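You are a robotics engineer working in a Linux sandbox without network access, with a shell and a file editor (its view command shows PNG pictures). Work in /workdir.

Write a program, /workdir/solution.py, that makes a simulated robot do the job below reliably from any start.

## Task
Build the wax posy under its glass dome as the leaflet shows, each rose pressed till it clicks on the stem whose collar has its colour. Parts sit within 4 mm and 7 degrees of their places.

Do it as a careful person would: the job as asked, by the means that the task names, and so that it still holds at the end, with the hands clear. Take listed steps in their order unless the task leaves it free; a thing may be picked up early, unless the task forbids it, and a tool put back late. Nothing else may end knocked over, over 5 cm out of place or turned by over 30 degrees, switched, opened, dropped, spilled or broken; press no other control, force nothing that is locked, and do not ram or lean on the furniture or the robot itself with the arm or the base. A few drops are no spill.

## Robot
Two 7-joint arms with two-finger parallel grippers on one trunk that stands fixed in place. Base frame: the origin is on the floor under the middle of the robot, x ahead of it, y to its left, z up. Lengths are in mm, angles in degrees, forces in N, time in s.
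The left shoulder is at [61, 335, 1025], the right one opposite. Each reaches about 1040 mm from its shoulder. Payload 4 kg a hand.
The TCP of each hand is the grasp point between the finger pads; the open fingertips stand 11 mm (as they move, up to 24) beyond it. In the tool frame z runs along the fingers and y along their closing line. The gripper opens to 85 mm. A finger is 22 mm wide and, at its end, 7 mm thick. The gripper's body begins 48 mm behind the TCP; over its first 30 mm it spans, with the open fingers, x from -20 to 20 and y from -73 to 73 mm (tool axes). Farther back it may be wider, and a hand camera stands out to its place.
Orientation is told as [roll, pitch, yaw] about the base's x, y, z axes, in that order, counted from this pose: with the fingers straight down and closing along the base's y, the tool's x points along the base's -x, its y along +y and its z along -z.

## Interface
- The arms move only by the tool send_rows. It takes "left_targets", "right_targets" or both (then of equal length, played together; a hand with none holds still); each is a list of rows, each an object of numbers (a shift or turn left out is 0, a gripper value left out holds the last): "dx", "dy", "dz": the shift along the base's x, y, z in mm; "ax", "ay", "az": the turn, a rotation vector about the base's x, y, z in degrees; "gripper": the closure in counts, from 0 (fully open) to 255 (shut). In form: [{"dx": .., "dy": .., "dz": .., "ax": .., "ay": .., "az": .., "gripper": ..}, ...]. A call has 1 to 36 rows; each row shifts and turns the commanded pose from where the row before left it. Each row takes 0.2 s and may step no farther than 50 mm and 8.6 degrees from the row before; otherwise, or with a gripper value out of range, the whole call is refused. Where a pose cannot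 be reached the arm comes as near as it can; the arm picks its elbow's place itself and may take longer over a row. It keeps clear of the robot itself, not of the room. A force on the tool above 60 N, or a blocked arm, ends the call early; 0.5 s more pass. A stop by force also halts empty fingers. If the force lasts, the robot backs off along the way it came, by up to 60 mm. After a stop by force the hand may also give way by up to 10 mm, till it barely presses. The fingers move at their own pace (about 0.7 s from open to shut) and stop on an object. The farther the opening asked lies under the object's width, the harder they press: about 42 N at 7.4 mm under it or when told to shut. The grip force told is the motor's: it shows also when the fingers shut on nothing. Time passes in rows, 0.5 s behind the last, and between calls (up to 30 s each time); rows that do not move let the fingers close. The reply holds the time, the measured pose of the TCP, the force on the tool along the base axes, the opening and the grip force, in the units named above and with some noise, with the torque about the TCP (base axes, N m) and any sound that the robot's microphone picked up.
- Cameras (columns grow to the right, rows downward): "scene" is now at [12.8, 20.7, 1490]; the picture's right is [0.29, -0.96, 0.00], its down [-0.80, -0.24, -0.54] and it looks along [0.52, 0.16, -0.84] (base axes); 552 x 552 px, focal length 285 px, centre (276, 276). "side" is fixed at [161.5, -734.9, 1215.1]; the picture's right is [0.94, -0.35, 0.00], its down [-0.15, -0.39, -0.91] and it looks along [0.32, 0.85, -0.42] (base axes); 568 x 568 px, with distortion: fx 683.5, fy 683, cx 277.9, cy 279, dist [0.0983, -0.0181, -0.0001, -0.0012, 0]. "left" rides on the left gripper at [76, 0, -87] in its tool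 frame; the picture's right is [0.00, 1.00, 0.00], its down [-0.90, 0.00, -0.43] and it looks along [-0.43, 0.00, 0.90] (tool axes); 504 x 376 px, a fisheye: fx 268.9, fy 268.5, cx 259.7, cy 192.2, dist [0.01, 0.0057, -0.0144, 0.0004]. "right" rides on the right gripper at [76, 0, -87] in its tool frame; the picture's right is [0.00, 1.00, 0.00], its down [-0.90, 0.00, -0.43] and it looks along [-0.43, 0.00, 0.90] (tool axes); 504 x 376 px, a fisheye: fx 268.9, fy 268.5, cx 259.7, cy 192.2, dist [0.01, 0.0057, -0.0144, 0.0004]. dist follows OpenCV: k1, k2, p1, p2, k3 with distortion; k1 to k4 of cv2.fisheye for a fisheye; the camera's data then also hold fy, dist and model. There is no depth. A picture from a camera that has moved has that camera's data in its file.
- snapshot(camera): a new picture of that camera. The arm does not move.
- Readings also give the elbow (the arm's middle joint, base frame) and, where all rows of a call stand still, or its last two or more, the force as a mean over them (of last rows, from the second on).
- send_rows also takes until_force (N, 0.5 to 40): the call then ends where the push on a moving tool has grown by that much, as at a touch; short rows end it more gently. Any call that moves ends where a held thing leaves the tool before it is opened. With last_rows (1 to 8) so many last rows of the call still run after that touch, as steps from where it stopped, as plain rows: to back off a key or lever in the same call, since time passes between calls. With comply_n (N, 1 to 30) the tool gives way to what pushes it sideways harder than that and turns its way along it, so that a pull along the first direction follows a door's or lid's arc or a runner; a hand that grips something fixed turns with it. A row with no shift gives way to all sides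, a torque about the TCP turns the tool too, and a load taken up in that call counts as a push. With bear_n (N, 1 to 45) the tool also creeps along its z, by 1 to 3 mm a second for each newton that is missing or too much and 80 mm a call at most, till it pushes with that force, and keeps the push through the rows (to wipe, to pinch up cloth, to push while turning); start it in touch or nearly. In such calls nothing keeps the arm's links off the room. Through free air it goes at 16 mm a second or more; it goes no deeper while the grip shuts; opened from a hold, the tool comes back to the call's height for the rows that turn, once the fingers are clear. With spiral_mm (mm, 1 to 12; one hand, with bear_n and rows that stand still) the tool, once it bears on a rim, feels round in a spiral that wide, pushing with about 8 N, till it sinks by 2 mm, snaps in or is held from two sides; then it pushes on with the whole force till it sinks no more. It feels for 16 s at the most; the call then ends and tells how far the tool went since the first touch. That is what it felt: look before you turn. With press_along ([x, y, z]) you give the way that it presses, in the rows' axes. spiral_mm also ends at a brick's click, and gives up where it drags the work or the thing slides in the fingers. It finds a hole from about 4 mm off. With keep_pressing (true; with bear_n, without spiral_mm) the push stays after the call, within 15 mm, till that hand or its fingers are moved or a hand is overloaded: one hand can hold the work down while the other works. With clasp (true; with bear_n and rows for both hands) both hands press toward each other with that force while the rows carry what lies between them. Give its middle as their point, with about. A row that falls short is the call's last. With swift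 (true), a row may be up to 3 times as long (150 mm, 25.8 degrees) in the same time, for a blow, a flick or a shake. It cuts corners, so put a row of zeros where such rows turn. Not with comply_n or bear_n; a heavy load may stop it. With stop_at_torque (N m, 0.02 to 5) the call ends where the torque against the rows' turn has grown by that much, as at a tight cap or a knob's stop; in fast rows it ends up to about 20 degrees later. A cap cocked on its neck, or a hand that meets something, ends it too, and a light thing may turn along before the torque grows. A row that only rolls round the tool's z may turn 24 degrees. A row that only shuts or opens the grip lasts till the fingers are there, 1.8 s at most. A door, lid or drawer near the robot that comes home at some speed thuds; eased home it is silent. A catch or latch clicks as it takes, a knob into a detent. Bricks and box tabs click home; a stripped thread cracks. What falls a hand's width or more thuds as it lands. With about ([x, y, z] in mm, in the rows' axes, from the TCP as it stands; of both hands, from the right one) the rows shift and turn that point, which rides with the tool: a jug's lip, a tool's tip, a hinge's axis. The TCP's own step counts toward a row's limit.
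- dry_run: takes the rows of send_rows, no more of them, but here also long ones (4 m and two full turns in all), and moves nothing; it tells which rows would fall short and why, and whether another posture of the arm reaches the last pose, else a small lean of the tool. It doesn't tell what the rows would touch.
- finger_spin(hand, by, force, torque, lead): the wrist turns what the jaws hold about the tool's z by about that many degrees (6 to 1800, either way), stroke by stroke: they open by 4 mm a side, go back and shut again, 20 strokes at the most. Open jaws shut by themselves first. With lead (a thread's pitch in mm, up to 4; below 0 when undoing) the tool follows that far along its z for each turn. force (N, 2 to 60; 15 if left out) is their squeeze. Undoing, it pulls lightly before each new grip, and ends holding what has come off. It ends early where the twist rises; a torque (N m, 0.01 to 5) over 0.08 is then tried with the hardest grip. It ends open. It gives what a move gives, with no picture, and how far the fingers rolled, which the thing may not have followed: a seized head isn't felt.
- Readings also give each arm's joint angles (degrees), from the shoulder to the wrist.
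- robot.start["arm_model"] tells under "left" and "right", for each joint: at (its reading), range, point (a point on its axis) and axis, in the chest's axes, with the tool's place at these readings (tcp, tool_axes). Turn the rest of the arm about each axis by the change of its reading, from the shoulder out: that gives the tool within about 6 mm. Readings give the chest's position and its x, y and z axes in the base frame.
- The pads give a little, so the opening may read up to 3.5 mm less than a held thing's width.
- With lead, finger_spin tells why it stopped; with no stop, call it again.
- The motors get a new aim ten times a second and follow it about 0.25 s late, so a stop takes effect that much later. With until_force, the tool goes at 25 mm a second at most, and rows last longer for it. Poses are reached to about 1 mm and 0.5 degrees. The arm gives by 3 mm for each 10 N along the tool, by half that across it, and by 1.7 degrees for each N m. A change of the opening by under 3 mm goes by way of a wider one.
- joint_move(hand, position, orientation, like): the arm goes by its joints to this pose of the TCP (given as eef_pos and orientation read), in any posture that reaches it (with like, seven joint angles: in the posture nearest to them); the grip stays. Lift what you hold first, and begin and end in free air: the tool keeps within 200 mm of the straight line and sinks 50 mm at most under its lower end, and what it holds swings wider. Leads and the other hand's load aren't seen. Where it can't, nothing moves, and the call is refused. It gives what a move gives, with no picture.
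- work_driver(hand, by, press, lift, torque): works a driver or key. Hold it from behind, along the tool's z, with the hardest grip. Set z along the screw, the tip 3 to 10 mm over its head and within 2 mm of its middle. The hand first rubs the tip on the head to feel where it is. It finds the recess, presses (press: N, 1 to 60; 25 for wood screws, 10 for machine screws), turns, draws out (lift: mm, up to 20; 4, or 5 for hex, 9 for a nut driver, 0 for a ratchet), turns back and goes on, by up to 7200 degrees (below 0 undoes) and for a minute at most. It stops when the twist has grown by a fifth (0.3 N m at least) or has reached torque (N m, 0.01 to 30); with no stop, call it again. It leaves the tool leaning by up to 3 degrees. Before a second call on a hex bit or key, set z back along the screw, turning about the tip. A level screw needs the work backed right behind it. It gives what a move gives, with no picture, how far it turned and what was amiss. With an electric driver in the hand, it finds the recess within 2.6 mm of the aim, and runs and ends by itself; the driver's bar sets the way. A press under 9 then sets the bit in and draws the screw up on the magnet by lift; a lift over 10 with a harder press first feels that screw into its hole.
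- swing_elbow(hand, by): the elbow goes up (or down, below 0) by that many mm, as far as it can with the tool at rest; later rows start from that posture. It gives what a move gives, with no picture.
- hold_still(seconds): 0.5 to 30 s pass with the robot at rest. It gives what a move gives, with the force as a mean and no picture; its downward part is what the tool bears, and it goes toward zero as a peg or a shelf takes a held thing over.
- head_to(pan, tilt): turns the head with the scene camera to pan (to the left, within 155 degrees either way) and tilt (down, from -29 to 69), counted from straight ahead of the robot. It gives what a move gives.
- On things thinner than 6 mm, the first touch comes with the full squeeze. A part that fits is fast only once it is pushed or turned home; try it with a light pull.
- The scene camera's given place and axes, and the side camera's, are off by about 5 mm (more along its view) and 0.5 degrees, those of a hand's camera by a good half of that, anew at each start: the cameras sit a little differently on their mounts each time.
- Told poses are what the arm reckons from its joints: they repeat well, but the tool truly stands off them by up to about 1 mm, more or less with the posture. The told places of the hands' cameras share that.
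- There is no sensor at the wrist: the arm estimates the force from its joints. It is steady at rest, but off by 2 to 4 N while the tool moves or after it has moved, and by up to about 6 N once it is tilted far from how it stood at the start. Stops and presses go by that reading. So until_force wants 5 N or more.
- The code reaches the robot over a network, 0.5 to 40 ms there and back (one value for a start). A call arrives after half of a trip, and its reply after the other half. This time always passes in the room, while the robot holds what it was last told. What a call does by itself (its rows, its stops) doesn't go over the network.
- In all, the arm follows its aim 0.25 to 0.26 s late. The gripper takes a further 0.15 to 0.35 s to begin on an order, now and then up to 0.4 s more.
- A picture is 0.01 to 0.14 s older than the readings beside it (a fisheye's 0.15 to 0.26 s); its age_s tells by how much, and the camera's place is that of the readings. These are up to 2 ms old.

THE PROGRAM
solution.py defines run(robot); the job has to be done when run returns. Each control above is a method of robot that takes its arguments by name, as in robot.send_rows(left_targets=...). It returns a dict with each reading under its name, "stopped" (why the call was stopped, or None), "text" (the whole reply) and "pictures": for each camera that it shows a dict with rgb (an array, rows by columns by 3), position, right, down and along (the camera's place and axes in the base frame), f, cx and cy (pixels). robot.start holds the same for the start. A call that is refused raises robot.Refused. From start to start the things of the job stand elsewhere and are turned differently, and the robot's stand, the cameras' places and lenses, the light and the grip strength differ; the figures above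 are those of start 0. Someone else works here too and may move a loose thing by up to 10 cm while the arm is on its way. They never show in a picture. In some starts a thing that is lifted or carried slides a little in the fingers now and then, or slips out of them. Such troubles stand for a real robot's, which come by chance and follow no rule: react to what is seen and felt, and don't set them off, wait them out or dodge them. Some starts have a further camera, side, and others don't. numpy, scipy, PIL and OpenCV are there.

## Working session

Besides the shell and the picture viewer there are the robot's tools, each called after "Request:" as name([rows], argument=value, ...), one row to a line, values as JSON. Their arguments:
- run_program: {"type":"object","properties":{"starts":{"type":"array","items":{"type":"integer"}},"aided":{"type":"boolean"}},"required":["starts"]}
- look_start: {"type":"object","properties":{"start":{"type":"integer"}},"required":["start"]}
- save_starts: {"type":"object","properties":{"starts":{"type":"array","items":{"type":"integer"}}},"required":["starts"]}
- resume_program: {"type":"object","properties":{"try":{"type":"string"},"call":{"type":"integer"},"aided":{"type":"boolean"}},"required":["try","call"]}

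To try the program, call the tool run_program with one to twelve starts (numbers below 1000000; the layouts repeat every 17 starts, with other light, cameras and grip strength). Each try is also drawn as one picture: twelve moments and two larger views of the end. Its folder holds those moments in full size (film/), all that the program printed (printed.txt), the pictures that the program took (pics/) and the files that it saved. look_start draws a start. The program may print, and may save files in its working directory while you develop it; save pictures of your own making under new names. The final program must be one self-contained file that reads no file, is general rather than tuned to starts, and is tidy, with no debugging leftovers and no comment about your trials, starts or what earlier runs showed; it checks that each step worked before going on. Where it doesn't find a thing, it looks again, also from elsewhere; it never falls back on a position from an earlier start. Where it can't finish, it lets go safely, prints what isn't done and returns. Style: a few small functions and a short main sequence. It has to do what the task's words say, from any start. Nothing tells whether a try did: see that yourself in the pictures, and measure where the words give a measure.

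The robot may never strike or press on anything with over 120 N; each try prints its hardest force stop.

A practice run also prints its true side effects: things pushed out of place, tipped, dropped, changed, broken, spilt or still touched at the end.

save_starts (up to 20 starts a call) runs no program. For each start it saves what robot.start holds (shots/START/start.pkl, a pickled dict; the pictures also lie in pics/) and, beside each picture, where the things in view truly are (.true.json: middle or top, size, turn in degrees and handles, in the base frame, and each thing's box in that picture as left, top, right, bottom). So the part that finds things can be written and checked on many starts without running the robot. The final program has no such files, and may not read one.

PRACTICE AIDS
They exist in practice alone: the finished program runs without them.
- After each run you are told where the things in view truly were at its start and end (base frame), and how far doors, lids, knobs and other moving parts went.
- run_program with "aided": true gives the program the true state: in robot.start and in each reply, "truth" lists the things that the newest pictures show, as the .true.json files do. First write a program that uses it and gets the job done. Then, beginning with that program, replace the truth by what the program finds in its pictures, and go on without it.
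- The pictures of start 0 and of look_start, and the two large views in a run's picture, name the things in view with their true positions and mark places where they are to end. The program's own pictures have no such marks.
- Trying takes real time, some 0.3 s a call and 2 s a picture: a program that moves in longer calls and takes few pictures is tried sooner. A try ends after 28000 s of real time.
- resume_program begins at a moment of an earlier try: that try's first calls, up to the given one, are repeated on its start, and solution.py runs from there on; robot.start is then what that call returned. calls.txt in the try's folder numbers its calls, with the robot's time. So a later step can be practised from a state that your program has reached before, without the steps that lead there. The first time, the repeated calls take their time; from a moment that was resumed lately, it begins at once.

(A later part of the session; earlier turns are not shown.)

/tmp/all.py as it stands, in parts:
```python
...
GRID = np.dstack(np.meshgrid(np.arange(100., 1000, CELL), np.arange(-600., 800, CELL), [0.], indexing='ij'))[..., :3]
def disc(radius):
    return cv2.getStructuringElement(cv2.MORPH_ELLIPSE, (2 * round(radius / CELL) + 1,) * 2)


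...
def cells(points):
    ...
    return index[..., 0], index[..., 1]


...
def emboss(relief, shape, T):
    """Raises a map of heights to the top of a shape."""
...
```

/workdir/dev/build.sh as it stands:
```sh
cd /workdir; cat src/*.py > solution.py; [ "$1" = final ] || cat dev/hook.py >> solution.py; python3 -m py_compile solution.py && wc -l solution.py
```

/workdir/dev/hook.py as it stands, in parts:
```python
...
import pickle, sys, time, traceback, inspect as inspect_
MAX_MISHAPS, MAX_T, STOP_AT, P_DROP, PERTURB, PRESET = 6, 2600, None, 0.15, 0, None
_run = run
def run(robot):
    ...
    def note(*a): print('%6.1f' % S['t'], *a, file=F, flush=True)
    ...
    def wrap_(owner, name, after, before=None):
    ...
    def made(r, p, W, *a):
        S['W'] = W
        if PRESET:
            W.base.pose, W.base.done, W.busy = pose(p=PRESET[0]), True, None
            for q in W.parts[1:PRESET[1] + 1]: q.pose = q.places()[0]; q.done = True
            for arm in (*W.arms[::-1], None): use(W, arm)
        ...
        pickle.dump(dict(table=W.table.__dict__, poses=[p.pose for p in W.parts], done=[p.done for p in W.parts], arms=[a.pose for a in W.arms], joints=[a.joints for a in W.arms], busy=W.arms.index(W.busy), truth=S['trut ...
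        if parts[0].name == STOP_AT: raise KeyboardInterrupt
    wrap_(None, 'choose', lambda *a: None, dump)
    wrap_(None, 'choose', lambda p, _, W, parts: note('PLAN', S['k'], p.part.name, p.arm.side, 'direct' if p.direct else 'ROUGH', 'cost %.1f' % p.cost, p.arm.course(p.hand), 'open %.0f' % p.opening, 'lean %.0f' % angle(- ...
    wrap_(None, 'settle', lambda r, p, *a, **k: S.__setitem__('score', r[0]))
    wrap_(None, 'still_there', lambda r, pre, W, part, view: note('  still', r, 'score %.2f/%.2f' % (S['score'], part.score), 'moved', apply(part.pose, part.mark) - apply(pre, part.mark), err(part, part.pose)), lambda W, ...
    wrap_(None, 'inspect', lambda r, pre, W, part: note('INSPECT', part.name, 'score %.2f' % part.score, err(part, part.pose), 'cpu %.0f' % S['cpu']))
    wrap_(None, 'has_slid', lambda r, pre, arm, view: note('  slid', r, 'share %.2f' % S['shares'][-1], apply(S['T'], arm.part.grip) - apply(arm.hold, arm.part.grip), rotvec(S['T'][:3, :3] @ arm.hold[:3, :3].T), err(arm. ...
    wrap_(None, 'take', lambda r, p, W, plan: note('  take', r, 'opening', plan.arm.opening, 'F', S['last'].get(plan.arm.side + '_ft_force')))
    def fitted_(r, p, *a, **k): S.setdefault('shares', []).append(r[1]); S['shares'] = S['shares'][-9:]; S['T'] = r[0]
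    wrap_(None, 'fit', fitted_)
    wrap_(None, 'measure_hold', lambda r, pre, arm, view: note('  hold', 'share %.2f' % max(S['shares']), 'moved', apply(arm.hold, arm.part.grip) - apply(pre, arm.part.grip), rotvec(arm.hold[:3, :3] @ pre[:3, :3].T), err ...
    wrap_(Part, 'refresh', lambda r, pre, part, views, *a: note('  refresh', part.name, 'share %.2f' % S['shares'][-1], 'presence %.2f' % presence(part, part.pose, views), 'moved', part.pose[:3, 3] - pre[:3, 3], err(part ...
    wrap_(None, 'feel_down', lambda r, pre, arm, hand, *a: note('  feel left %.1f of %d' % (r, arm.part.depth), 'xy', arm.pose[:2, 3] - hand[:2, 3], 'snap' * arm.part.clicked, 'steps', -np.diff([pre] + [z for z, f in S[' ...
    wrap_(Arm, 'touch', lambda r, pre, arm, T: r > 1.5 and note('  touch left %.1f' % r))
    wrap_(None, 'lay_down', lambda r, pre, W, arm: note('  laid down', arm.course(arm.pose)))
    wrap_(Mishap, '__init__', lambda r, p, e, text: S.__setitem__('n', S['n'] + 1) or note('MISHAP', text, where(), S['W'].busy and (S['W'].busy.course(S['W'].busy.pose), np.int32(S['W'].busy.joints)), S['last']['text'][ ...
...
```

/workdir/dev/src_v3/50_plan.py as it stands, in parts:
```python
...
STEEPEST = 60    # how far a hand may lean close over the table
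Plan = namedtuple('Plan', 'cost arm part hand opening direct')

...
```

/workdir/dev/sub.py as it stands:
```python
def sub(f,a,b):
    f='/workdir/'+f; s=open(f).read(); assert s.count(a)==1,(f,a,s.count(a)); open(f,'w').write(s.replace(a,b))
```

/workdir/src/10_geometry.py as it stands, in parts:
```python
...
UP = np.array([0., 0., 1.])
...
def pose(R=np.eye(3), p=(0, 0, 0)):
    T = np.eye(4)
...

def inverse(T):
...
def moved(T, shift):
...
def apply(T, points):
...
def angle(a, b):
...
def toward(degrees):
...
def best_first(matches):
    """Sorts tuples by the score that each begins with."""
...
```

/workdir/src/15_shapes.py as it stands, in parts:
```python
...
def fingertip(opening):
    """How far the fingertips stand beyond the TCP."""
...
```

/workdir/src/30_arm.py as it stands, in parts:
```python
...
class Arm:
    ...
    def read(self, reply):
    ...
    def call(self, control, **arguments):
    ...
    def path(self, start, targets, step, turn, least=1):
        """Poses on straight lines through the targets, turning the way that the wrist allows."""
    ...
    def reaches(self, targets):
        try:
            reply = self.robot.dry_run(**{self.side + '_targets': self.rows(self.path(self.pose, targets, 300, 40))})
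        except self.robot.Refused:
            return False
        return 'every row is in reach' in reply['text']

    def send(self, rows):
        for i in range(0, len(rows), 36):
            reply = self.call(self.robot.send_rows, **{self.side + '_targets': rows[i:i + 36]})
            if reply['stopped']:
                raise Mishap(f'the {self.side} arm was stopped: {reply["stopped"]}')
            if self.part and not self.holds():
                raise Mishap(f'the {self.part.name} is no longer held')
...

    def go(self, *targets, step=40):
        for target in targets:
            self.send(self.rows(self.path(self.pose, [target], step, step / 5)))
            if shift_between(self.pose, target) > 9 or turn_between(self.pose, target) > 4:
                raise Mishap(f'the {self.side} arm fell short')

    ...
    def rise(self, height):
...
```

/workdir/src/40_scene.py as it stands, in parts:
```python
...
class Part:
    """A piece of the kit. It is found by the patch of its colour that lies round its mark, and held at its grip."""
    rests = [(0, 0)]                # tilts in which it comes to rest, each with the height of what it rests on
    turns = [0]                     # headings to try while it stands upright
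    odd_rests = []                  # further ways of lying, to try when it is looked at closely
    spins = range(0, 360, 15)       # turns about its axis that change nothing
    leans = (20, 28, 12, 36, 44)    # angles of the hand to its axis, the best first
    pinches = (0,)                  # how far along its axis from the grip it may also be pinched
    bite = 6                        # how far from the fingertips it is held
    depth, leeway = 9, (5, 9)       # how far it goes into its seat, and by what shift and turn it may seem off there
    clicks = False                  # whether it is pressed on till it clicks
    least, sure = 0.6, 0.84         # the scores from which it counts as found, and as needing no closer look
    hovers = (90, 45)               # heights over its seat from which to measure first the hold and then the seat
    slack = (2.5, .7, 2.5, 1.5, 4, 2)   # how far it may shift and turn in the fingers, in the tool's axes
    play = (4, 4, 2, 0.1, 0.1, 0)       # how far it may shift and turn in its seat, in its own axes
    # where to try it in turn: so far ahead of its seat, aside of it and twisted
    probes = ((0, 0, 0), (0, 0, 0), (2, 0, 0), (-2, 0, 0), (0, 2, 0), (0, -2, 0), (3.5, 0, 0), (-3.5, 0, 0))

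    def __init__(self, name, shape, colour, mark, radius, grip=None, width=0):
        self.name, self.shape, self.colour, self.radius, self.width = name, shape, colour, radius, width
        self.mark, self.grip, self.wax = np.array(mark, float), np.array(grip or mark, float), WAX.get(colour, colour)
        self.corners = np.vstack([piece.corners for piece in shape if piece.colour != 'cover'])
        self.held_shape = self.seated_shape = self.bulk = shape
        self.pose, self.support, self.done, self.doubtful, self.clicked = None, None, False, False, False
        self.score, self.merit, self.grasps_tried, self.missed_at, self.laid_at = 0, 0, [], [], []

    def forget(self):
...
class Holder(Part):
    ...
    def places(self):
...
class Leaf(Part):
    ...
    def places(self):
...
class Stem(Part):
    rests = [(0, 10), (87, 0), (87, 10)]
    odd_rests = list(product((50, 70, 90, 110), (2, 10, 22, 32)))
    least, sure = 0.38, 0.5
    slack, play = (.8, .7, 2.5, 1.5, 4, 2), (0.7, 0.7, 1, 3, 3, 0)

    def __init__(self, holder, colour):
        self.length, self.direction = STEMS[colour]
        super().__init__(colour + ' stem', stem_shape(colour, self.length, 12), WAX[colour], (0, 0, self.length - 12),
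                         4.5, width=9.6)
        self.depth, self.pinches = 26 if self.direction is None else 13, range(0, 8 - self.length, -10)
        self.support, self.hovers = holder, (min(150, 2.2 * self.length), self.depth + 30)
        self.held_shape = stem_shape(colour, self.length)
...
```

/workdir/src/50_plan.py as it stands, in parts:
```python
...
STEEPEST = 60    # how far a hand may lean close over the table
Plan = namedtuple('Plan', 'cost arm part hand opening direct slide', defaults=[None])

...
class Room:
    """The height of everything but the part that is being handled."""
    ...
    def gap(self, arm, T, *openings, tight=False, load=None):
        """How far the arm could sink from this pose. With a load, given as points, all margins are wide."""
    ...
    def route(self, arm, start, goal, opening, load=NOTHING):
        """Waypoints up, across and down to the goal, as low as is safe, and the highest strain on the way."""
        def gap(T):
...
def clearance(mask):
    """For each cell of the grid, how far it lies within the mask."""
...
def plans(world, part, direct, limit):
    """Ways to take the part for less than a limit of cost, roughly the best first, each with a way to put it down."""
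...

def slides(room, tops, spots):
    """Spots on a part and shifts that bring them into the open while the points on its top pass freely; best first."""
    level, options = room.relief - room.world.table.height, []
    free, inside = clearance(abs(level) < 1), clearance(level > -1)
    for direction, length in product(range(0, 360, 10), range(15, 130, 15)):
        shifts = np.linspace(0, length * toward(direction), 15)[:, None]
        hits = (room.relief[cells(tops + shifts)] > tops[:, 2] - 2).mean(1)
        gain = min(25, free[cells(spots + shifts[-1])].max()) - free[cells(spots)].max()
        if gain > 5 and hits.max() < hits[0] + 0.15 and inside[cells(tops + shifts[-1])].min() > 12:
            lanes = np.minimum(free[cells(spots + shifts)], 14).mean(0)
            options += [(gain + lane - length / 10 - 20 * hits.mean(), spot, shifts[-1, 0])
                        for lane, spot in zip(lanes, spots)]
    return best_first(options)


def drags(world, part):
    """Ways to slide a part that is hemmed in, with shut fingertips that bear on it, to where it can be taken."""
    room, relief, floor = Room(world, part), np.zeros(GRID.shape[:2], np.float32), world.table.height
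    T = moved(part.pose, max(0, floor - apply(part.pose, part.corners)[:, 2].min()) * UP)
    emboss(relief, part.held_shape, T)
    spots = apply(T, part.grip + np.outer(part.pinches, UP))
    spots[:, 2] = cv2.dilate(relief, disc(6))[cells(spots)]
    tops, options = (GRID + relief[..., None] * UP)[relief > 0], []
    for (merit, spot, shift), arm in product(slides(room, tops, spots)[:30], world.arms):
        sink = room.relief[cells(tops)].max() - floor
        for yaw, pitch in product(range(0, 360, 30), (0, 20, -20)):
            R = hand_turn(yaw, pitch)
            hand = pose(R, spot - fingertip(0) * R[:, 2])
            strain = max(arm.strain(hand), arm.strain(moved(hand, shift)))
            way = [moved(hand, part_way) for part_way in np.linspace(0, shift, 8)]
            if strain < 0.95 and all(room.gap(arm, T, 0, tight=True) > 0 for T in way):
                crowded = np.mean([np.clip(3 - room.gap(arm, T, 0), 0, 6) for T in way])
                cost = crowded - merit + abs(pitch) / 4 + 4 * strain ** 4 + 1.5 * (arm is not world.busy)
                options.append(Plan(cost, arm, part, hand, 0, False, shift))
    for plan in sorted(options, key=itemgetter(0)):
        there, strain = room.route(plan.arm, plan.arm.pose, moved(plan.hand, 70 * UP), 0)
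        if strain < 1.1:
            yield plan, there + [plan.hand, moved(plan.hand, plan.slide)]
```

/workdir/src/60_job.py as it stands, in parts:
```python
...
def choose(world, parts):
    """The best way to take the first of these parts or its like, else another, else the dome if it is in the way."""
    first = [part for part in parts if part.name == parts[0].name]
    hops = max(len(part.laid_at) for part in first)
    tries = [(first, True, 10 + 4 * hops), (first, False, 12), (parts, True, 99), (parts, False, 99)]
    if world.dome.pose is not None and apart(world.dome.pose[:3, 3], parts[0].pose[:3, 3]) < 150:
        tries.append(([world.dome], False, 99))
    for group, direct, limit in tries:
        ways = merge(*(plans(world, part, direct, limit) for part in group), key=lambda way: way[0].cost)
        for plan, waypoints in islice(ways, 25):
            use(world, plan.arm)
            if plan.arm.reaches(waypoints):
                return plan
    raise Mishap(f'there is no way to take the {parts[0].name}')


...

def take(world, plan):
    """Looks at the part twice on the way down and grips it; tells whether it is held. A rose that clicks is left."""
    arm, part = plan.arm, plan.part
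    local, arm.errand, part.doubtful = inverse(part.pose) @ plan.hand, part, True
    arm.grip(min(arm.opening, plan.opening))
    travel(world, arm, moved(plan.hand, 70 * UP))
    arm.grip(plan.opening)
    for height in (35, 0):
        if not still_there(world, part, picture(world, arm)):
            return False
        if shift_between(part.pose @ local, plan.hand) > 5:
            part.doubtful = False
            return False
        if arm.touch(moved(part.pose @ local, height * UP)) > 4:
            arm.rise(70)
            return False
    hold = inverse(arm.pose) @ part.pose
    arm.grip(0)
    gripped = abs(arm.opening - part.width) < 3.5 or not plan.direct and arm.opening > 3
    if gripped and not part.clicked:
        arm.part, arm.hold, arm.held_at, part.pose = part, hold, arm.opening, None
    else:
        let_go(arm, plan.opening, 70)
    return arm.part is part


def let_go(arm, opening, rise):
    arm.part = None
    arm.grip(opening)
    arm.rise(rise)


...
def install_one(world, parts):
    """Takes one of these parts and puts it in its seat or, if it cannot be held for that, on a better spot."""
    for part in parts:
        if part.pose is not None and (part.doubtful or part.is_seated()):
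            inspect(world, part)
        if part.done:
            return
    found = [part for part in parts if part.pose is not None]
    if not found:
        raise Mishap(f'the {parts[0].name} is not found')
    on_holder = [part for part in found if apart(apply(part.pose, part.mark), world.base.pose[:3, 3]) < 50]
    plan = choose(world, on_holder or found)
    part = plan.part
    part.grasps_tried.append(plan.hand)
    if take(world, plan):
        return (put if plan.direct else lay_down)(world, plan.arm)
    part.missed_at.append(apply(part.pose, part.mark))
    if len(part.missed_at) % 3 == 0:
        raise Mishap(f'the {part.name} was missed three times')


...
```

View /workdir/pics/r.png

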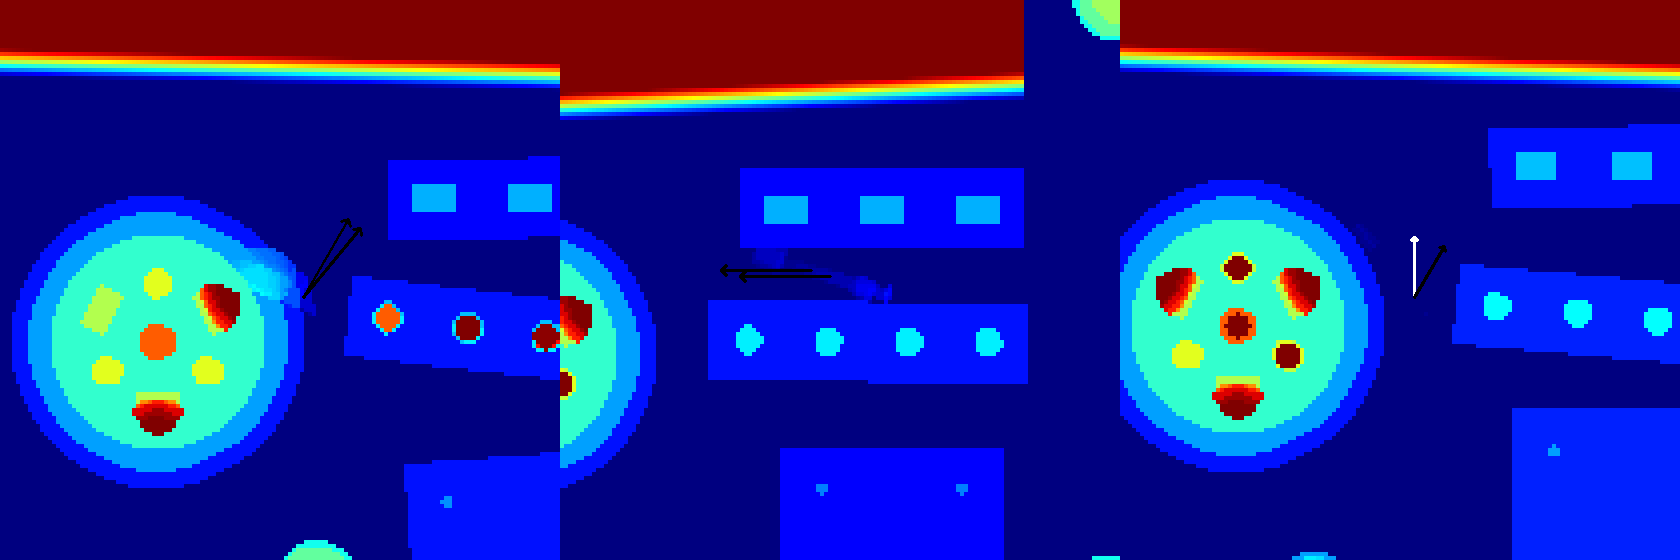

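```bash
cd /workdir; cp dev/src_v3/*.py src/; cat > dev/p1.py <<'EOF'
exec(open('/workdir/dev/sub.py').read())
sub('src/50_plan.py', "Plan = namedtuple('Plan', 'cost arm part hand opening direct')",
 "Plan = namedtuple('Plan', 'cost arm part hand opening direct slide', defaults=[None])")
s = open('src/50_plan.py').read() + '''def slides(room, tops, spots):
    """Spots on a part and shifts that bring it into the open while the points of its top pass freely; best first."""
    level, options = room.relief - room.world.table.height, []
    free, inside = clearance(abs(level) < 1), clearance(level > -1)
    for direction, length in product(range(0, 360, 10), range(15, 130, 15)):
        shifts = np.linspace(0, length * toward(direction), 15)[:, None]
        hits = (room.relief[cells(tops + shifts)] > tops[:, 2] - 2).mean(1)
        gain = min(25, free[cells(spots + shifts[-1])].max()) - free[cells(spots)].max()
        if gain > 5 and hits.max() < hits[0] + 0.15 and inside[cells(tops + shifts[-1])].min() > 12:
            lanes = np.minimum(free[cells(spots + shifts)], 14).mean(0)
            options += [(gain + lane - length / 10 - 20 * hits.mean(), spot, shifts[-1, 0])
                        for lane, spot in zip(lanes, spots)]
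    return best_first(options)


def drags(world, part):
    """Ways to slide a part that lies hemmed in to where it can be taken, with shut fingertips that bear on it."""
    if part.pose[2, 2] > 0.9 or part.dragged > 3:
        return
    room, relief, floor = Room(world, part), np.zeros(GRID.shape[:2], np.float32), world.table.height
    lying = moved(part.pose, max(0, floor - apply(part.pose, part.corners)[:, 2].min()) * UP)
    emboss(relief, part.held_shape, lying)
    spots = apply(lying, part.grip + np.outer(part.pinches, UP))
    spots[:, 2] = cv2.dilate(relief, disc(6))[cells(spots)]
    tops, options = (GRID + relief[..., None] * UP)[relief > 0], []
    for (merit, spot, shift), arm in product(slides(room, tops, spots)[:30], world.arms):
        for R in (hand_turn(yaw, pitch) for yaw in range(0, 360, 30) for pitch in (0, 20, -20)):
            way = [pose(R, tip - fingertip(0) * R[:, 2])
                   for tip in np.linspace(spot, np.r_[(spot + shift)[:2], floor + 6], 8)]
            strain = max(arm.strain(way[0]), arm.strain(way[-1]))
            if strain < 0.95 and all(room.gap(arm, T, 0, tight=True) > 0 for T in way):
                crowded = np.mean([np.clip(3 - room.gap(arm, T, 0), 0, 6) for T in way])
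                cost = crowded - merit + angle(-R[:, 2], UP) / 4 + 4 * strain ** 4 + 1.5 * (arm is not world.busy)
                options.append(Plan(cost, arm, part, moved(way[0], 2 * UP), 0, False, shift))
    for plan in sorted(options, key=itemgetter(0)):
        there, strain = room.route(plan.arm, plan.arm.pose, moved(plan.hand, 70 * UP), 0)
        if strain < 1.1:
            yield plan, there + [plan.hand, moved(plan.hand, plan.slide)]


'''
open('src/50_plan.py', 'w').write(s)
sub('src/30_arm.py', '''    def go(self, *targets, step=40):''', '''    def drag(self, shift):
        """Bears lightly on what lies under the fingertips and slides it along."""
        rows = [{}] * 6 + self.rows(self.path(self.pose, [moved(self.pose, shift)], 5, 5))
        self.call(self.robot.send_rows, **{self.side + '_targets': rows}, bear_n=6)

    def go(self, *targets, step=40):''')
sub('src/40_scene.py', '''    bite = 6                        # how far from the fingertips it is held
''', '''    bite = 6                        # how far from the fingertips it is held
    roughest = 30                   # the cost of a pinch from which it is rather dragged into the open first
''')
sub('src/40_scene.py', '''        self.score, self.merit, self.grasps_tried, self.missed_at, self.laid_at = 0, 0, [], [], []
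''', '''        self.score, self.merit, self.dragged, self.grasps_tried, self.missed_at, self.laid_at = 0, 0, 0, [], [], []
''')
sub('src/40_scene.py', "    least, sure = 0.38, 0.5\n", "    least, sure, roughest = 0.38, 0.5, 14\n")
sub('src/60_job.py', '''    tries = [(first, True, 10 + 4 * hops), (first, False, 12), (parts, True, 99), (parts, False, 99)]
''', '''    tries = [(first, plans, True, 10 + 4 * hops), (first, plans, False, 12), (parts, plans, True, 99),
             (parts, plans, False, parts[0].roughest), (parts, drags), (parts, plans, False, 99)]
''')
sub('src/60_job.py', '''        tries.append(([world.dome], False, 99))
    for group, direct, limit in tries:
        ways = merge(*(plans(world, part, direct, limit) for part in group), key=lambda way: way[0].cost)
''', '''        tries.append(([world.dome], plans, False, 99))
    for group, planner, *terms in tries:
        ways = merge(*(planner(world, part, *terms) for part in group), key=lambda way: way[0].cost)
''')
sub('src/60_job.py', '''def take(world, plan):
    """Looks at the part twice on the way down and grips it; tells whether it is held. A rose that clicks is left."""
''', '''def approach(world, plan):
    """Brings the hand down to the part, looking at it twice on the way; tells whether the hand has arrived."""
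''')
sub('src/60_job.py', '''            return False
    hold = inverse(arm.pose) @ part.pose
''', '''            return False
    return True


def take(plan):
    """Grips the part and tells whether it is held. A rose that clicks is left."""
    arm, part = plan.arm, plan.part
    hold = inverse(arm.pose) @ part.pose
''')
sub('src/60_job.py', '''def let_go(arm, opening, rise):''', '''def drag(plan):
    plan.arm.drag(plan.slide)
    plan.part.pose, plan.part.dragged = moved(plan.part.pose, plan.slide), plan.part.dragged + 1
    plan.arm.rise(70)


def let_go(arm, opening, rise):''')
sub('src/60_job.py', '''    if take(world, plan):
        return (put if plan.direct else lay_down)(world, plan.arm)
''', '''    if approach(world, plan):
        if plan.slide is not None:
            return drag(plan)
        if take(plan):
            return (put if plan.direct else lay_down)(world, plan.arm)
''')
EOF
python3 dev/p1.py
python3 - <<'EOF'
exec(open('/workdir/dev/sub.py').read())
sub('dev/hook.py', "wrap_(None, 'take', lambda r, p, W, plan:", "wrap_(Arm, 'drag', lambda r, pre, arm, shift: note('  DRAG', shift, 'moved', arm.pose[:3, 3] - pre[:3, 3], 'tip z %.1f' % apply(arm.pose, (0, 0, fingertip(0)))[2], S['last']['text'][:700].replace('\\n', ' | ')), lambda arm, shift: arm.pose)\n    wrap_(None, 'take', lambda r, p, plan:")
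sub('dev/hook.py', "for q in W.parts[1:PRESET[1] + 1]: q.pose = q.places()[0]; q.done = True", "for i, k in PRESET[1].items(): q = W.parts[i]; q.pose = q.places()[k]; q.done = True")
sub('dev/hook.py', "= 6, 2600, None, 0.15, 0, None", "= 4, 2600, 'yellow stem', 0, 0, ([450, 50, 740], {1: 0, 2: 1, 3: 1})")
EOF
sh dev/build.sh; python3 dev/u5.py; grep -n snapshot runs/038_start185066/calls.txt | sed -n '48,52p'; sed -n '372,388p' runs/038_start185066/calls.txt
```

```text
1834 solution.py
leaf low 736.4191397010404
2.3s
   right -28.9 [473. -21. 783. -60.   0.   0.] dir -40 len 45 [19. 19.]
   right -28.8 [ 473.  -21.  783. -240.    0.    0.] dir -40 len 45 [19. 19.]
   right -28.5 [473. -21. 783. -60.   0.   0.] dir -30 len 45 [19. 19.]
   right -28.5 [477. -15. 790. -90.   0.   0.] dir -50 len 45 [26. 26.]
   right -28.4 [477. -15. 790. -90.   0.   0.] dir -40 len 45 [26. 26.]
pink stem low 734.4813113819084
2.8s
   right -19.7 [ 489. -109.  775.  -90.    0.    0.] dir 90 len 45 [11. 11.]
   right -18.9 [ 489. -109.  775. -270.    0.    0.] dir 90 len 45 [11. 11.]
   right -18.0 [492. -99. 774. -90.   0.   0.] dir 90 len 45 [10. 10.]
   left -18.0 [ 489. -109.  775.   90.    0.    0.] dir 90 len 45 [11. 11.]
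   right -17.9 [ 486. -118.  779.  -90.    0.    0.] dir 80 len 45 [15. 15.]
red stem low 729.9654214871329
2.9s
   right -19.1 [ 465.  -87.  776. -240.    0.    0.] dir 0 len 30 [12. 12.]
   right -19.1 [ 465.  -87.  776. -240.    0.    0.] dir -20 len 30 [12. 12.]
   right -19.1 [ 465.  -87.  776. -240.    0.    0.] dir -10 len 30 [12. 12.]
   right -19.1 [ 465.  -87.  776. -120.    0.    0.] dir 0 len 30 [12. 12.]
   right -19.1 [ 465.  -87.  776. -120.    0.    0.] dir -30 len 30 [12. 12.]
378:378 511.4 s snapshot
384:384 516.2 s snapshot
390:390 521.0 s snapshot
396:396 525.9 s snapshot
402:402 530.7 s snapshot
372 503.6 s send_rows
373 504.4 s send_rows
374 508.1 s send_rows
375 508.9 s send_rows
376 510.4 s send_rows
377 511.4 s send_rows
378 511.4 s snapshot
379 512.2 s send_rows
380 513.3 s send_rows
381 514.1 s send_rows
382 515.2 s send_rows
383 516.2 s send_rows
384 516.2 s snapshot
385 517.0 s send_rows
386 518.2 s send_rows
387 518.9 s send_rows
388 520.0 s send_rows
```

Request:
resume_program(try="038_start185066", call=351, aided=true)

```text
start 185066: the program ran to its end; ended at 854 s after 272 calls; force stops 0; side effects: none; picture: runs/039_start185066/film.png
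truly, at the start (base frame, mm): green stem holder middle [372.0, 193.0, 756.0], turned -99.0 degrees; short stem middle [464.0, -64.0, 771.0], turned -97.0 degrees; medium stem middle [454.0, -144.0, 777.0], turned -97.0 degrees; long stem middle [459.0, -104.0, 784.0], turned -97.0 degrees; tall stem middle [449.0, -183.0, 798.0], turned -97.0 degrees; wax leaf middle [485.0, -257.0, 743.0], turned 74.0 degrees; wax leaf middle [648.0, -268.0, 743.0], turned -118.0 degrees; wax leaf middle [392.0, -213.0, 743.0], turned 7.0 degrees; glass dome middle [455.0, 348.0, 831.0], turned -127.0 degrees; yellow wax rose middle [298.0, -244.0, 757.0], turned 100.0 degrees; red wax rose middle [332.0, -27.0, 757.0], turned 130.0 degrees; pink wax rose middle [333.0, -171.0, 767.0], turned 85.0 degrees; white wax rose middle [317.0, 47.0, 757.0], turned -129.0 degrees; leaflet middle [639.0, 2.0, 888.0], turned -91.0 degrees; leaf rest middle [525.0, -135.0, 751.0], turned -90.0 degrees; walnut base middle [450.0, 50.0, 753.0], turned -90.0 degrees
truly, at the end (base frame, mm): green stem holder middle [449.0, 51.0, 774.0], turned 149.0 degrees; short stem middle [464.0, -64.0, 771.0], turned -97.0 degrees; medium stem middle [454.0, -144.0, 777.0], turned -97.0 degrees; long stem middle [459.0, -104.0, 784.0], turned -97.0 degrees; tall stem middle [449.0, -183.0, 798.0], turned -97.0 degrees; wax leaf middle [409.0, 51.0, 787.0], turned 89.0 degrees; wax leaf middle [469.0, 85.0, 787.0], turned -31.0 degrees; wax leaf middle [468.0, 16.0, 787.0], turned -151.0 degrees; glass dome middle [455.0, 348.0, 831.0], turned -127.0 degrees; yellow wax rose middle [298.0, -244.0, 757.0], turned 100.0 degrees; red wax rose middle [332.0, -27.0, 757.0], turned 130.0 degrees; pink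 wax rose middle [333.0, -171.0, 767.0], turned 85.0 degrees; white wax rose middle [317.0, 47.0, 757.0], turned -129.0 degrees; stem rest middle [456.0, -124.0, 752.0], turned -97.0 degrees; rose rest middle [340.0, -131.0, 749.0], turned -86.0 degrees; leaf rest middle [525.0, -135.0, 751.0], turned -90.0 degrees
ABORTED
t=854
```

```bash
cd /workdir; cut -c1-330 runs/039_start185066/trace.txt | grep -v "  look" | sed -n '12,70p'
python3 - <<'EOF'
exec(open('/workdir/dev/sub.py').read())
sub('dev/hook.py', "= 4, 2600, 'yellow stem', 0, 0, ([450, 50, 740], {1: 0, 2: 1, 3: 1})", "= 4, 2600, 'yellow rose', 0, 0, ([450, 50, 740], {1: 0, 2: 0, 3: 0, 4: 0, 5: 0, 6: 0, 8: 0})")
EOF
sh dev/build.sh
```

```text
 672.1 INSPECT leaf score 0.83 at [482.2  -9.  753.9] tilt 51 yaw -17 ERR [ 1.2 -0.  -0.1] true tilt 52 yaw -14.0 cpu 42
 672.1 PLAN 1 leaf right ROUGH cost 28.6 [488.4 -14.5 781.  -75.   43.5  11.6] open 33 lean 84 cpu 12.1
 699.4   still True score 0.93/0.83 moved [ 1.1 -0.3 -0. ] at [483.3  -9.3 753.9] tilt 51 yaw -16 ERR [ 2.3 -0.3 -0.1] true tilt 52 yaw -14.0
 702.6   still True score 0.87/0.83 moved [-0.4  0.  -0. ] at [483.   -9.3 753.9] tilt 51 yaw -16 ERR [ 2.  -0.3 -0.1] true tilt 52 yaw -14.0
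 706.0   take True opening 4.4 F [6.4, -2.3, 5.2]
 730.1   feel left 3.3 of 11 xy [0.9 0.4]  steps [1.9 2.6 3.2 2.2 2.3 2.3 2.7 2.5 2.2 0.2] Fz [0 0 5]
 732.8   laid down [ 403.1  176.1  845.  -261.7  -11.3    2. ]
 759.3 INSPECT leaf score 0.88 at [413.2 190.7 743.3] tilt 73 yaw 171 ERR [-0.8 -1.3  0.3] true tilt 73 yaw 171.0 cpu 5
 759.3 PLAN 2 leaf left direct cost 5.0 [410.6 175.  766.4 260.8  36.5  -5.9] open 36 lean 36 cpu 0.1
 776.2    elbow 88
 777.9   still True score 0.96/0.88 moved [0.5 0.3 0. ] at [413.7 191.  743.3] tilt 73 yaw 171 ERR [-0.3 -1.   0.3] true tilt 73 yaw 171.0
 780.9   still True score 0.94/0.88 moved [-0.  -0.2  0. ] at [413.7 190.8 743.3] tilt 73 yaw 171 ERR [-0.3 -1.2  0.3] true tilt 73 yaw 171.0
 784.1   take True opening 22.8 F [0.0, 1.4, -0.3]
 797.6   refresh holder share 0.70 presence 0.79 moved [-2.2  2.2 -0.2] at [447.8  52.2 773.8] tilt 0 yaw -1 ERR [-1.2  1.2 -0.2] true tilt 0 yaw 149.0
 797.6   hold share 0.95 moved [-0.9  0.9  0.9] [-1.4  1.3  0.3] at [468.3  84.7 877.9] tilt 2 yaw -29 ERR [ 0.3  0.7 -0.1] true tilt 1 yaw -30.0
 800.2   refresh holder share 0.74 presence 0.81 moved [ 0.2 -0.   0.2] at [448.   52.2 774. ] tilt 0 yaw -1 ERR [-1.   1.2 -0. ] true tilt 0 yaw 149.0
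 807.3   feel left 0.4 of 11 xy [0.4 0.2]  steps [2.  2.5 2.4 3.4 2.2 0.9] Fz [0 0 2]
 810.3   refresh leaf share 0.74 presence 1.00 moved [0.4 0.3 0. ] at [469.3  86.7 787.4] tilt 5 yaw -31 ERR [0.3 1.7 0.4] true tilt 4 yaw -31.0
 816.5    elbow 60
 827.7 INSPECT yellow stem score 0.71 at [463.4 -64.6 771. ] tilt 0 ERR [-0.6 -0.6  0. ] true tilt 0 yaw -97.0 cpu 2
 853.5 INSPECT red stem score 0.64 at [ 455.1 -143.7  777.5] tilt 0 ERR [1.1 0.3 0.5] true tilt 0 yaw -97.0 cpu 1
1834 solution.py
```

```bash
cd /workdir; python3 - <<'EOF'
exec(open('/workdir/dev/sub.py').read())
sub('dev/hook.py', "= 4, 2600, 'yellow rose', 0, 0, ([450, 50, 740], {1: 0, 2: 0, 3: 0, 4: 0, 5: 0, 6: 0, 8: 0})", "= 4, 2600, 'yellow stem', 0, 0, ([450, 50, 740], {1: 0, 2: 1, 3: 1})")
sub('src/40_scene.py', "roughest = 30 ", "roughest = 22 ")
EOF
sh dev/build.sh
```

```text
1834 solution.py
```

Request:
resume_program(try="038_start185066", call=351, aided=true)

```text
start 185066: the program ran to its end; ended at 1051 s after 433 calls; force stops 0; side effects: none; picture: runs/040_start185066/film.png
truly, at the start (base frame, mm): green stem holder middle [372.0, 193.0, 756.0], turned -99.0 degrees; short stem middle [464.0, -64.0, 771.0], turned -97.0 degrees; medium stem middle [454.0, -144.0, 777.0], turned -97.0 degrees; long stem middle [459.0, -104.0, 784.0], turned -97.0 degrees; tall stem middle [449.0, -183.0, 798.0], turned -97.0 degrees; wax leaf middle [485.0, -257.0, 743.0], turned 74.0 degrees; wax leaf middle [648.0, -268.0, 743.0], turned -118.0 degrees; wax leaf middle [392.0, -213.0, 743.0], turned 7.0 degrees; glass dome middle [455.0, 348.0, 831.0], turned -127.0 degrees; yellow wax rose middle [298.0, -244.0, 757.0], turned 100.0 degrees; red wax rose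 middle [332.0, -27.0, 757.0], turned 130.0 degrees; pink wax rose middle [333.0, -171.0, 767.0], turned 85.0 degrees; white wax rose middle [317.0, 47.0, 757.0], turned -129.0 degrees; leaflet middle [639.0, 2.0, 888.0], turned -91.0 degrees; leaf rest middle [525.0, -135.0, 751.0], turned -90.0 degrees; walnut base middle [450.0, 50.0, 753.0], turned -90.0 degrees
truly, at the end (base frame, mm): green stem holder middle [449.0, 50.0, 774.0], turned 150.0 degrees; short stem middle [464.0, -64.0, 771.0], turned -97.0 degrees; medium stem middle [454.0, -144.0, 777.0], turned -97.0 degrees; long stem middle [459.0, -104.0, 784.0], turned -97.0 degrees; tall stem middle [449.0, -183.0, 798.0], turned -97.0 degrees; wax leaf middle [409.0, 50.0, 787.0], turned 90.0 degrees; wax leaf middle [469.0, 84.0, 787.0], turned -30.0 degrees; wax leaf middle [469.0, 15.0, 787.0], turned -150.0 degrees; glass dome middle [455.0, 348.0, 831.0], turned -127.0 degrees; yellow wax rose middle [298.0, -244.0, 757.0], turned 100.0 degrees; red wax rose middle [332.0, -27.0, 757.0], turned 130.0 degrees; pink wax rose middle [333.0, -171.0, 767.0], turned 85.0 degrees; white wax rose middle [317.0, 47.0, 757.0], turned -129.0 degrees; stem rest middle [456.0, -124.0, 752.0], turned -97.0 degrees; rose rest middle [340.0, -131.0, 749.0], turned -86.0 degrees; leaf rest middle [525.0, -135.0, 751.0], turned -90.0 degrees
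ABORTED
t=1051
```

```bash
cd /workdir; cut -c1-900 runs/040_start185066/trace.txt | grep -v "  look" | sed -n '12,70p'
```

```text
 669.7 INSPECT leaf score 0.84 at [481.6  -8.5 754.2] tilt 51 yaw -16 ERR [0.6 0.5 0.2] true tilt 52 yaw -14.0 cpu 40
 669.7 PLAN 1 leaf right ROUGH cost -30.1 [474.4 -20.7 789.2 -90.    0.    0. ] open 0 lean 51 cpu 10.9
 694.8   still True score 0.86/0.84 moved [0.5 0.3 0. ] at [482.1  -8.2 754.2] tilt 51 yaw -15 ERR [1.1 0.8 0.2] true tilt 52 yaw -14.0
 697.8   still True score 0.74/0.84 moved [ 0.  -0.1 -0. ] at [482.2  -8.4 754.2] tilt 51 yaw -14 ERR [1.2 0.6 0.2] true tilt 52 yaw -14.0
 703.4   DRAG [ 39.  -22.5   0. ] moved [ 39.5 -22.3 -14.2] tip z 750.4 clock: 703.4 | left_eef_pos: [390.2, 550.9, 1000.3] | left_orientation: [-0.1, -0.2, 90.3] | left_ft_force: [-0.2, -1.4, -1.4] | left_wrist_torque: [0.07, 0.1, 0.15] | left_opening: 25.2 | left_finger_force: 0.0 | left_joint angles: [-32.3, 14.6, 2.0, 98.2, -0.5, 67.0, 124.1] | left_elbow: [147.1, 391.1, 1432.0] | right_eef_pos: [514.5, -43.9, 774.6] | right_orientation: [0.1, 0.1, -87.5] | right_ft_force: [1.5, 1.1, 1.5] | right_wrist_torque: [-0.32, 0.04, 0.03] | right_opening: 0.0 | right_finger_force: 19.2 | right_joint angles: [29.6, 48.3, -4.2, 86.6, 4.4, 45.1, 57.0] | right_elbow: [335.0, -180.0, 1305.0] | right joints allow a turn about the tool's z of: [280.0, -160.0] | chest position: [-0.2, -0.1, 1024.8] | chest axes:
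 761.1 INSPECT leaf score 0.88 at [489.2 -11.5 753.4] tilt 50 yaw 1 ERR [0.2 0.5 1.4] true tilt 50 yaw 2.0 cpu 16
 761.1 PLAN 2 leaf right ROUGH cost 4.9 [493.1 -10.9 779.1 -75.   -3.1  11.6] open 35 lean 48 cpu 7.9
 780.1   still True score 0.93/0.88 moved [ 0.7  0.8 -0. ] at [489.9 -10.7 753.4] tilt 50 yaw 0 ERR [0.9 1.3 1.4] true tilt 50 yaw 2.0
 783.1   still True score 0.88/0.88 moved [ 0.  0. -0.] at [490.1 -10.7 753.4] tilt 50 yaw 2 ERR [1.1 1.3 1.4] true tilt 50 yaw 2.0
 786.4   take True opening 5.1 F [1.9, -1.4, 4.7]
 805.4   feel left -0.9 of 11 xy [0.6 0. ]  steps [3.  2.5 2.5 2.5 2.2 2.9 2.1 3.1 2.1 2.1 1.7] Fz [1 2 2]
 807.9   laid down [398.  183.5 836.9  12.1 -11.  -25.7]
 834.4 INSPECT leaf score 0.93 at [409.6 193.7 743.3] tilt 73 yaw 111 ERR [-0.4 -0.3  0.3] true tilt 73 yaw 111.0 cpu 2
 834.4 PLAN 3 leaf left ROUGH cost 3.1 [401.7 190.7 767.8 195.   -3.9  14.5] open 36 lean 88 cpu 9.2
 856.0   still True score 0.91/0.93 moved [-1.1 -0.   0. ] at [408.5 193.6 743.3] tilt 73 yaw 111 ERR [-1.5 -0.4  0.3] true tilt 73 yaw 111.0
 859.2   still True score 0.88/0.93 moved [-0.1 -0.3  0. ] at [408.4 193.3 743.3] tilt 73 yaw 111 ERR [-1.6 -0.7  0.3] true tilt 73 yaw 111.0
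 862.4   take True opening 23.1 F [-1.2, 1.1, -2.2]
 878.1   feel left 0.4 of 11 xy [ 0.2 -0.1]  steps [2.3 2.6 2.2 2.7 2.1 2.9 2.8 2.3 2.6 2.1] Fz [-1 -1 -1]
 881.3   laid down [338.6 179.8 838.4 174.2   2.   14.6]
 898.8 INSPECT leaf score 0.93 at [350.4 179.  743.3] tilt 73 yaw 85 ERR [-0.6  0.   0.3] true tilt 73 yaw 85.0 cpu 2
 907.3    dry right hand would fall short: row 4 (row 4: the arm would meet the robot's body; short by 21.0 mm and 3.0 degrees; another posture of the arm reaches the last pose)
 907.3    dry right hand would fall short: row 4 (row 4: the arm would meet the robot's body; short by 21.0 mm and 3.0 degrees; another posture of the arm reaches the last pose)
 907.3    dry right hand would fall short: row 4 (row 4: the arm would meet the robot's body; short by 23.0 mm and 3.0 degrees; another posture of the arm reaches the last pose)
 907.3    dry right hand would fall short: row 4 (row 4: the arm would meet the robot's body; short by 23.0 mm and 3.0 degrees; another posture of the arm reaches the last pose)
 907.3    dry right hand would fall short: row 4 (row 4: the arm would meet the robot's body; short by 21.0 mm and 3.0 degrees; another posture of the arm reaches the last pose)
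 907.3    dry right hand would fall short: row 4 (row 4: the arm would meet the robot's body; short by 21.0 mm and 3.0 degrees; another posture of the arm reaches the last pose)
 907.3    dry right hand would fall short: row 4 (row 4: the arm would meet the robot's body; short by 23.0 mm and 3.0 degrees; another posture of the arm reaches the last pose)
 907.3    dry right hand would fall short: row 4 (row 4: the arm would meet the robot's body; short by 23.0 mm and 3.0 degrees; another posture of the arm reaches the last pose)
 907.3 PLAN 4 leaf right ROUGH cost 1.6 [ 341.7  179.7  767.2 -180.     0.     0. ] open 36 lean 73 cpu 11.7
 928.8   still True score 0.92/0.93 moved [ 1.1 -0.3  0. ] at [351.5 178.7 743.3] tilt 73 yaw 85 ERR [ 0.5 -0.3  0.3] true tilt 73 yaw 85.0
 931.8   still True score 0.95/0.93 moved [-0.2 -0.1  0. ] at [351.3 178.5 743.3] tilt 73 yaw 85 ERR [ 0.3 -0.5  0.3] true tilt 73 yaw 85.0
 935.0   take True opening 22.8 F [1.0, 0.0, 0.2]
 951.7   feel left -0.5 of 11 xy [0.5 0.4]  steps [2.8 2.5 2.5 2.4 2.7 2.4 2.1 2.7 2.5 3. ] Fz [0 0 1]
 954.4   laid down [ 339.8  239.3  837.9 -114.5   -0.1   -0. ]
 977.6 INSPECT leaf score 0.92 at [343.9 245.6 743.3] tilt 73 yaw 151 ERR [-0.1 -0.4  0.3] true tilt 73 yaw 151.0 cpu 3
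 977.6 PLAN 5 leaf left direct cost 2.8 [333.5 226.7 762.8 241.1  39.4 -21.8] open 36 lean 28 cpu 0.1
 992.9    elbow 46
 994.6   still True score 0.90/0.92 moved [-0.4 -0.3  0. ] at [343.5 245.3 743.3] tilt 73 yaw 151 ERR [-0.5 -0.7  0.3] true tilt 73 yaw 151.0
 997.6   still True score 0.93/0.92 moved [ 0.2 -0.4 -0. ] at [343.7 244.9 743.3] tilt 73 yaw 151 ERR [-0.3 -1.1  0.3] true tilt 73 yaw 151.0
1001.2   take True opening 22.8 F [0.5, 0.5, 4.6]
1014.0   refresh holder share 0.73 presence 0.88 moved [-0.2  1.2 -0. ] at [449.8  51.2 774. ] tilt 0 yaw -1 ERR [-0.2  1.2 -0. ] true tilt 0 yaw 150.0
1014.0   hold share 0.88 moved [-1.  -0.8  3.2] [-1.2  0.8 -0.1] at [470.4  84.6 875.8] tilt 1 yaw -29 ERR [0.4 1.6 0.8] true tilt 1 yaw -30.0
1016.4   refresh holder share 0.82 presence 0.80 moved [-0.2  0.1  0.1] at [449.6  51.3 774. ] tilt 0 yaw -1 ERR [-0.4  1.3  0. ] true tilt 0 yaw 150.0
1023.6   feel left -0.3 of 11 xy [-0.1  0.1]  steps [2.8 1.9 2.1 3.3 2.3 1.5] Fz [0 0 2]
1026.6   refresh leaf share 0.63 presence 1.00 moved [-0.1  0.4 -0.7] at [469.4  85.7 787. ] tilt 3 yaw -30 ERR [0.4 1.7 0. ] true tilt 4 yaw -30.0
1051.2 INSPECT red stem score 0.70 at [ 454.5 -143.5  777.5] tilt 0 ERR [0.5 0.5 0.5] true tilt 0 yaw -97.0 cpu 1
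```

```bash
cd /workdir; python3 - <<'EOF'
exec(open('/workdir/dev/sub.py').read())
sub('dev/hook.py', "= 4, 2600, 'yellow stem', 0, 0, ([450, 50, 740], {1: 0, 2: 1, 3: 1})", "= 3, 2600, 'yellow rose', 0, 0, ([450, 50, 740], {1: 0, 2: 0, 3: 0, 4: 0, 5: 0, 6: 0, 8: 0})")
sub('src/30_arm.py', "[moved(self.pose, shift)], 5, 5))", "[moved(self.pose, shift)], 5, 5, least=30))")
EOF
sh dev/build.sh; sed -n '680,690p' runs/037_start24192/calls.txt; grep -c snapshot runs/037_start24192/calls.txt; head -686 runs/037_start24192/calls.txt | grep -c snapshot; ls runs/037_start24192/pics | grep png | sort -n | grep -v '^000' | grep -n '7[0-9][0-9]_'
```

```text
1834 solution.py
680 780.3 s send_rows
681 781.2 s send_rows
682 781.2 s snapshot
683 782.7 s send_rows
684 783.6 s send_rows
685 784.5 s send_rows
686 784.5 s snapshot
687 793.8 s send_rows
688 797.5 s send_rows
689 798.2 s send_rows
690 798.2 s dry_run
140
86
82:701_right.png
83:710_right.png
84:714_right.png
85:731_right.png
86:735_right.png
87:746_left.png
88:750_left.png
89:761_right.png
90:767_right.png
91:773_right.png
92:785_left.png
93:788_left.png
```

Request:
resume_program(try="037_start24192", call=686, aided=true)

```text
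start 24192: the program ran to its end; ended at 1274 s after 376 calls; force stops 0; side effects: none; picture: runs/041_start24192/film.png
truly, at the start (base frame, mm): green stem holder middle [309.0, 73.0, 756.0], turned 164.0 degrees; short stem middle [460.0, -67.0, 771.0], turned -91.0 degrees; medium stem middle [459.0, -147.0, 777.0], turned -91.0 degrees; long stem middle [460.0, -107.0, 784.0], turned -91.0 degrees; tall stem middle [458.0, -187.0, 798.0], turned -91.0 degrees; wax leaf middle [414.0, -246.0, 743.0], turned 17.0 degrees; wax leaf middle [417.0, 215.0, 743.0], turned 20.0 degrees; wax leaf middle [528.0, -27.0, 743.0], turned -8.0 degrees; glass dome middle [431.0, 387.0, 831.0], turned -145.0 degrees; yellow wax rose middle [632.0, -255.0, 757.0], turned -63.0 degrees; red wax rose middle [317.0, -23.0, 757.0], turned 163.0 degrees; pink wax rose middle [330.0, -249.0, 757.0], turned -52.0 degrees; white wax rose middle [490.0, 259.0, 757.0], turned -36.0 degrees; leaflet middle [632.0, 9.0, 888.0], turned -87.0 degrees; leaf rest middle [525.0, -135.0, 751.0], turned -90.0 degrees; stem rest middle [459.0, -127.0, 752.0], turned -91.0 degrees
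truly, at the end (base frame, mm): green stem holder middle [449.0, 50.0, 774.0], turned 151.0 degrees; short stem middle [435.0, 25.0, 785.0], turned -119.0 degrees; medium stem middle [434.0, 75.0, 791.0], turned 121.0 degrees; long stem middle [478.0, 50.0, 798.0], turned 10.0 degrees; tall stem middle [449.0, 50.0, 812.0], turned -45.0 degrees; wax leaf middle [410.0, 49.0, 787.0], turned 91.0 degrees; wax leaf middle [470.0, 16.0, 787.0], turned -148.0 degrees; wax leaf middle [468.0, 85.0, 787.0], turned -29.0 degrees; glass dome middle [431.0, 387.0, 831.0], turned -145.0 degrees; yellow wax rose middle [632.0, -255.0, 757.0], turned -63.0 degrees; red wax rose middle [317.0, -23.0, 757.0], turned 163.0 degrees; pink wax rose middle [330.0, -249.0, 757.0], turned -52.0 degrees; white wax rose middle [490.0, 259.0, 757.0], turned -36.0 degrees; brass wick pin middle [520.0, 567.0, 807.0], turned -90.0 degrees; leaf rest middle [526.0, -135.0, 751.0], turned -91.0 degrees; black centring cap middle [425.0, 545.0, 748.0], turned -99.0 degrees
ABORTED
t=1274
```

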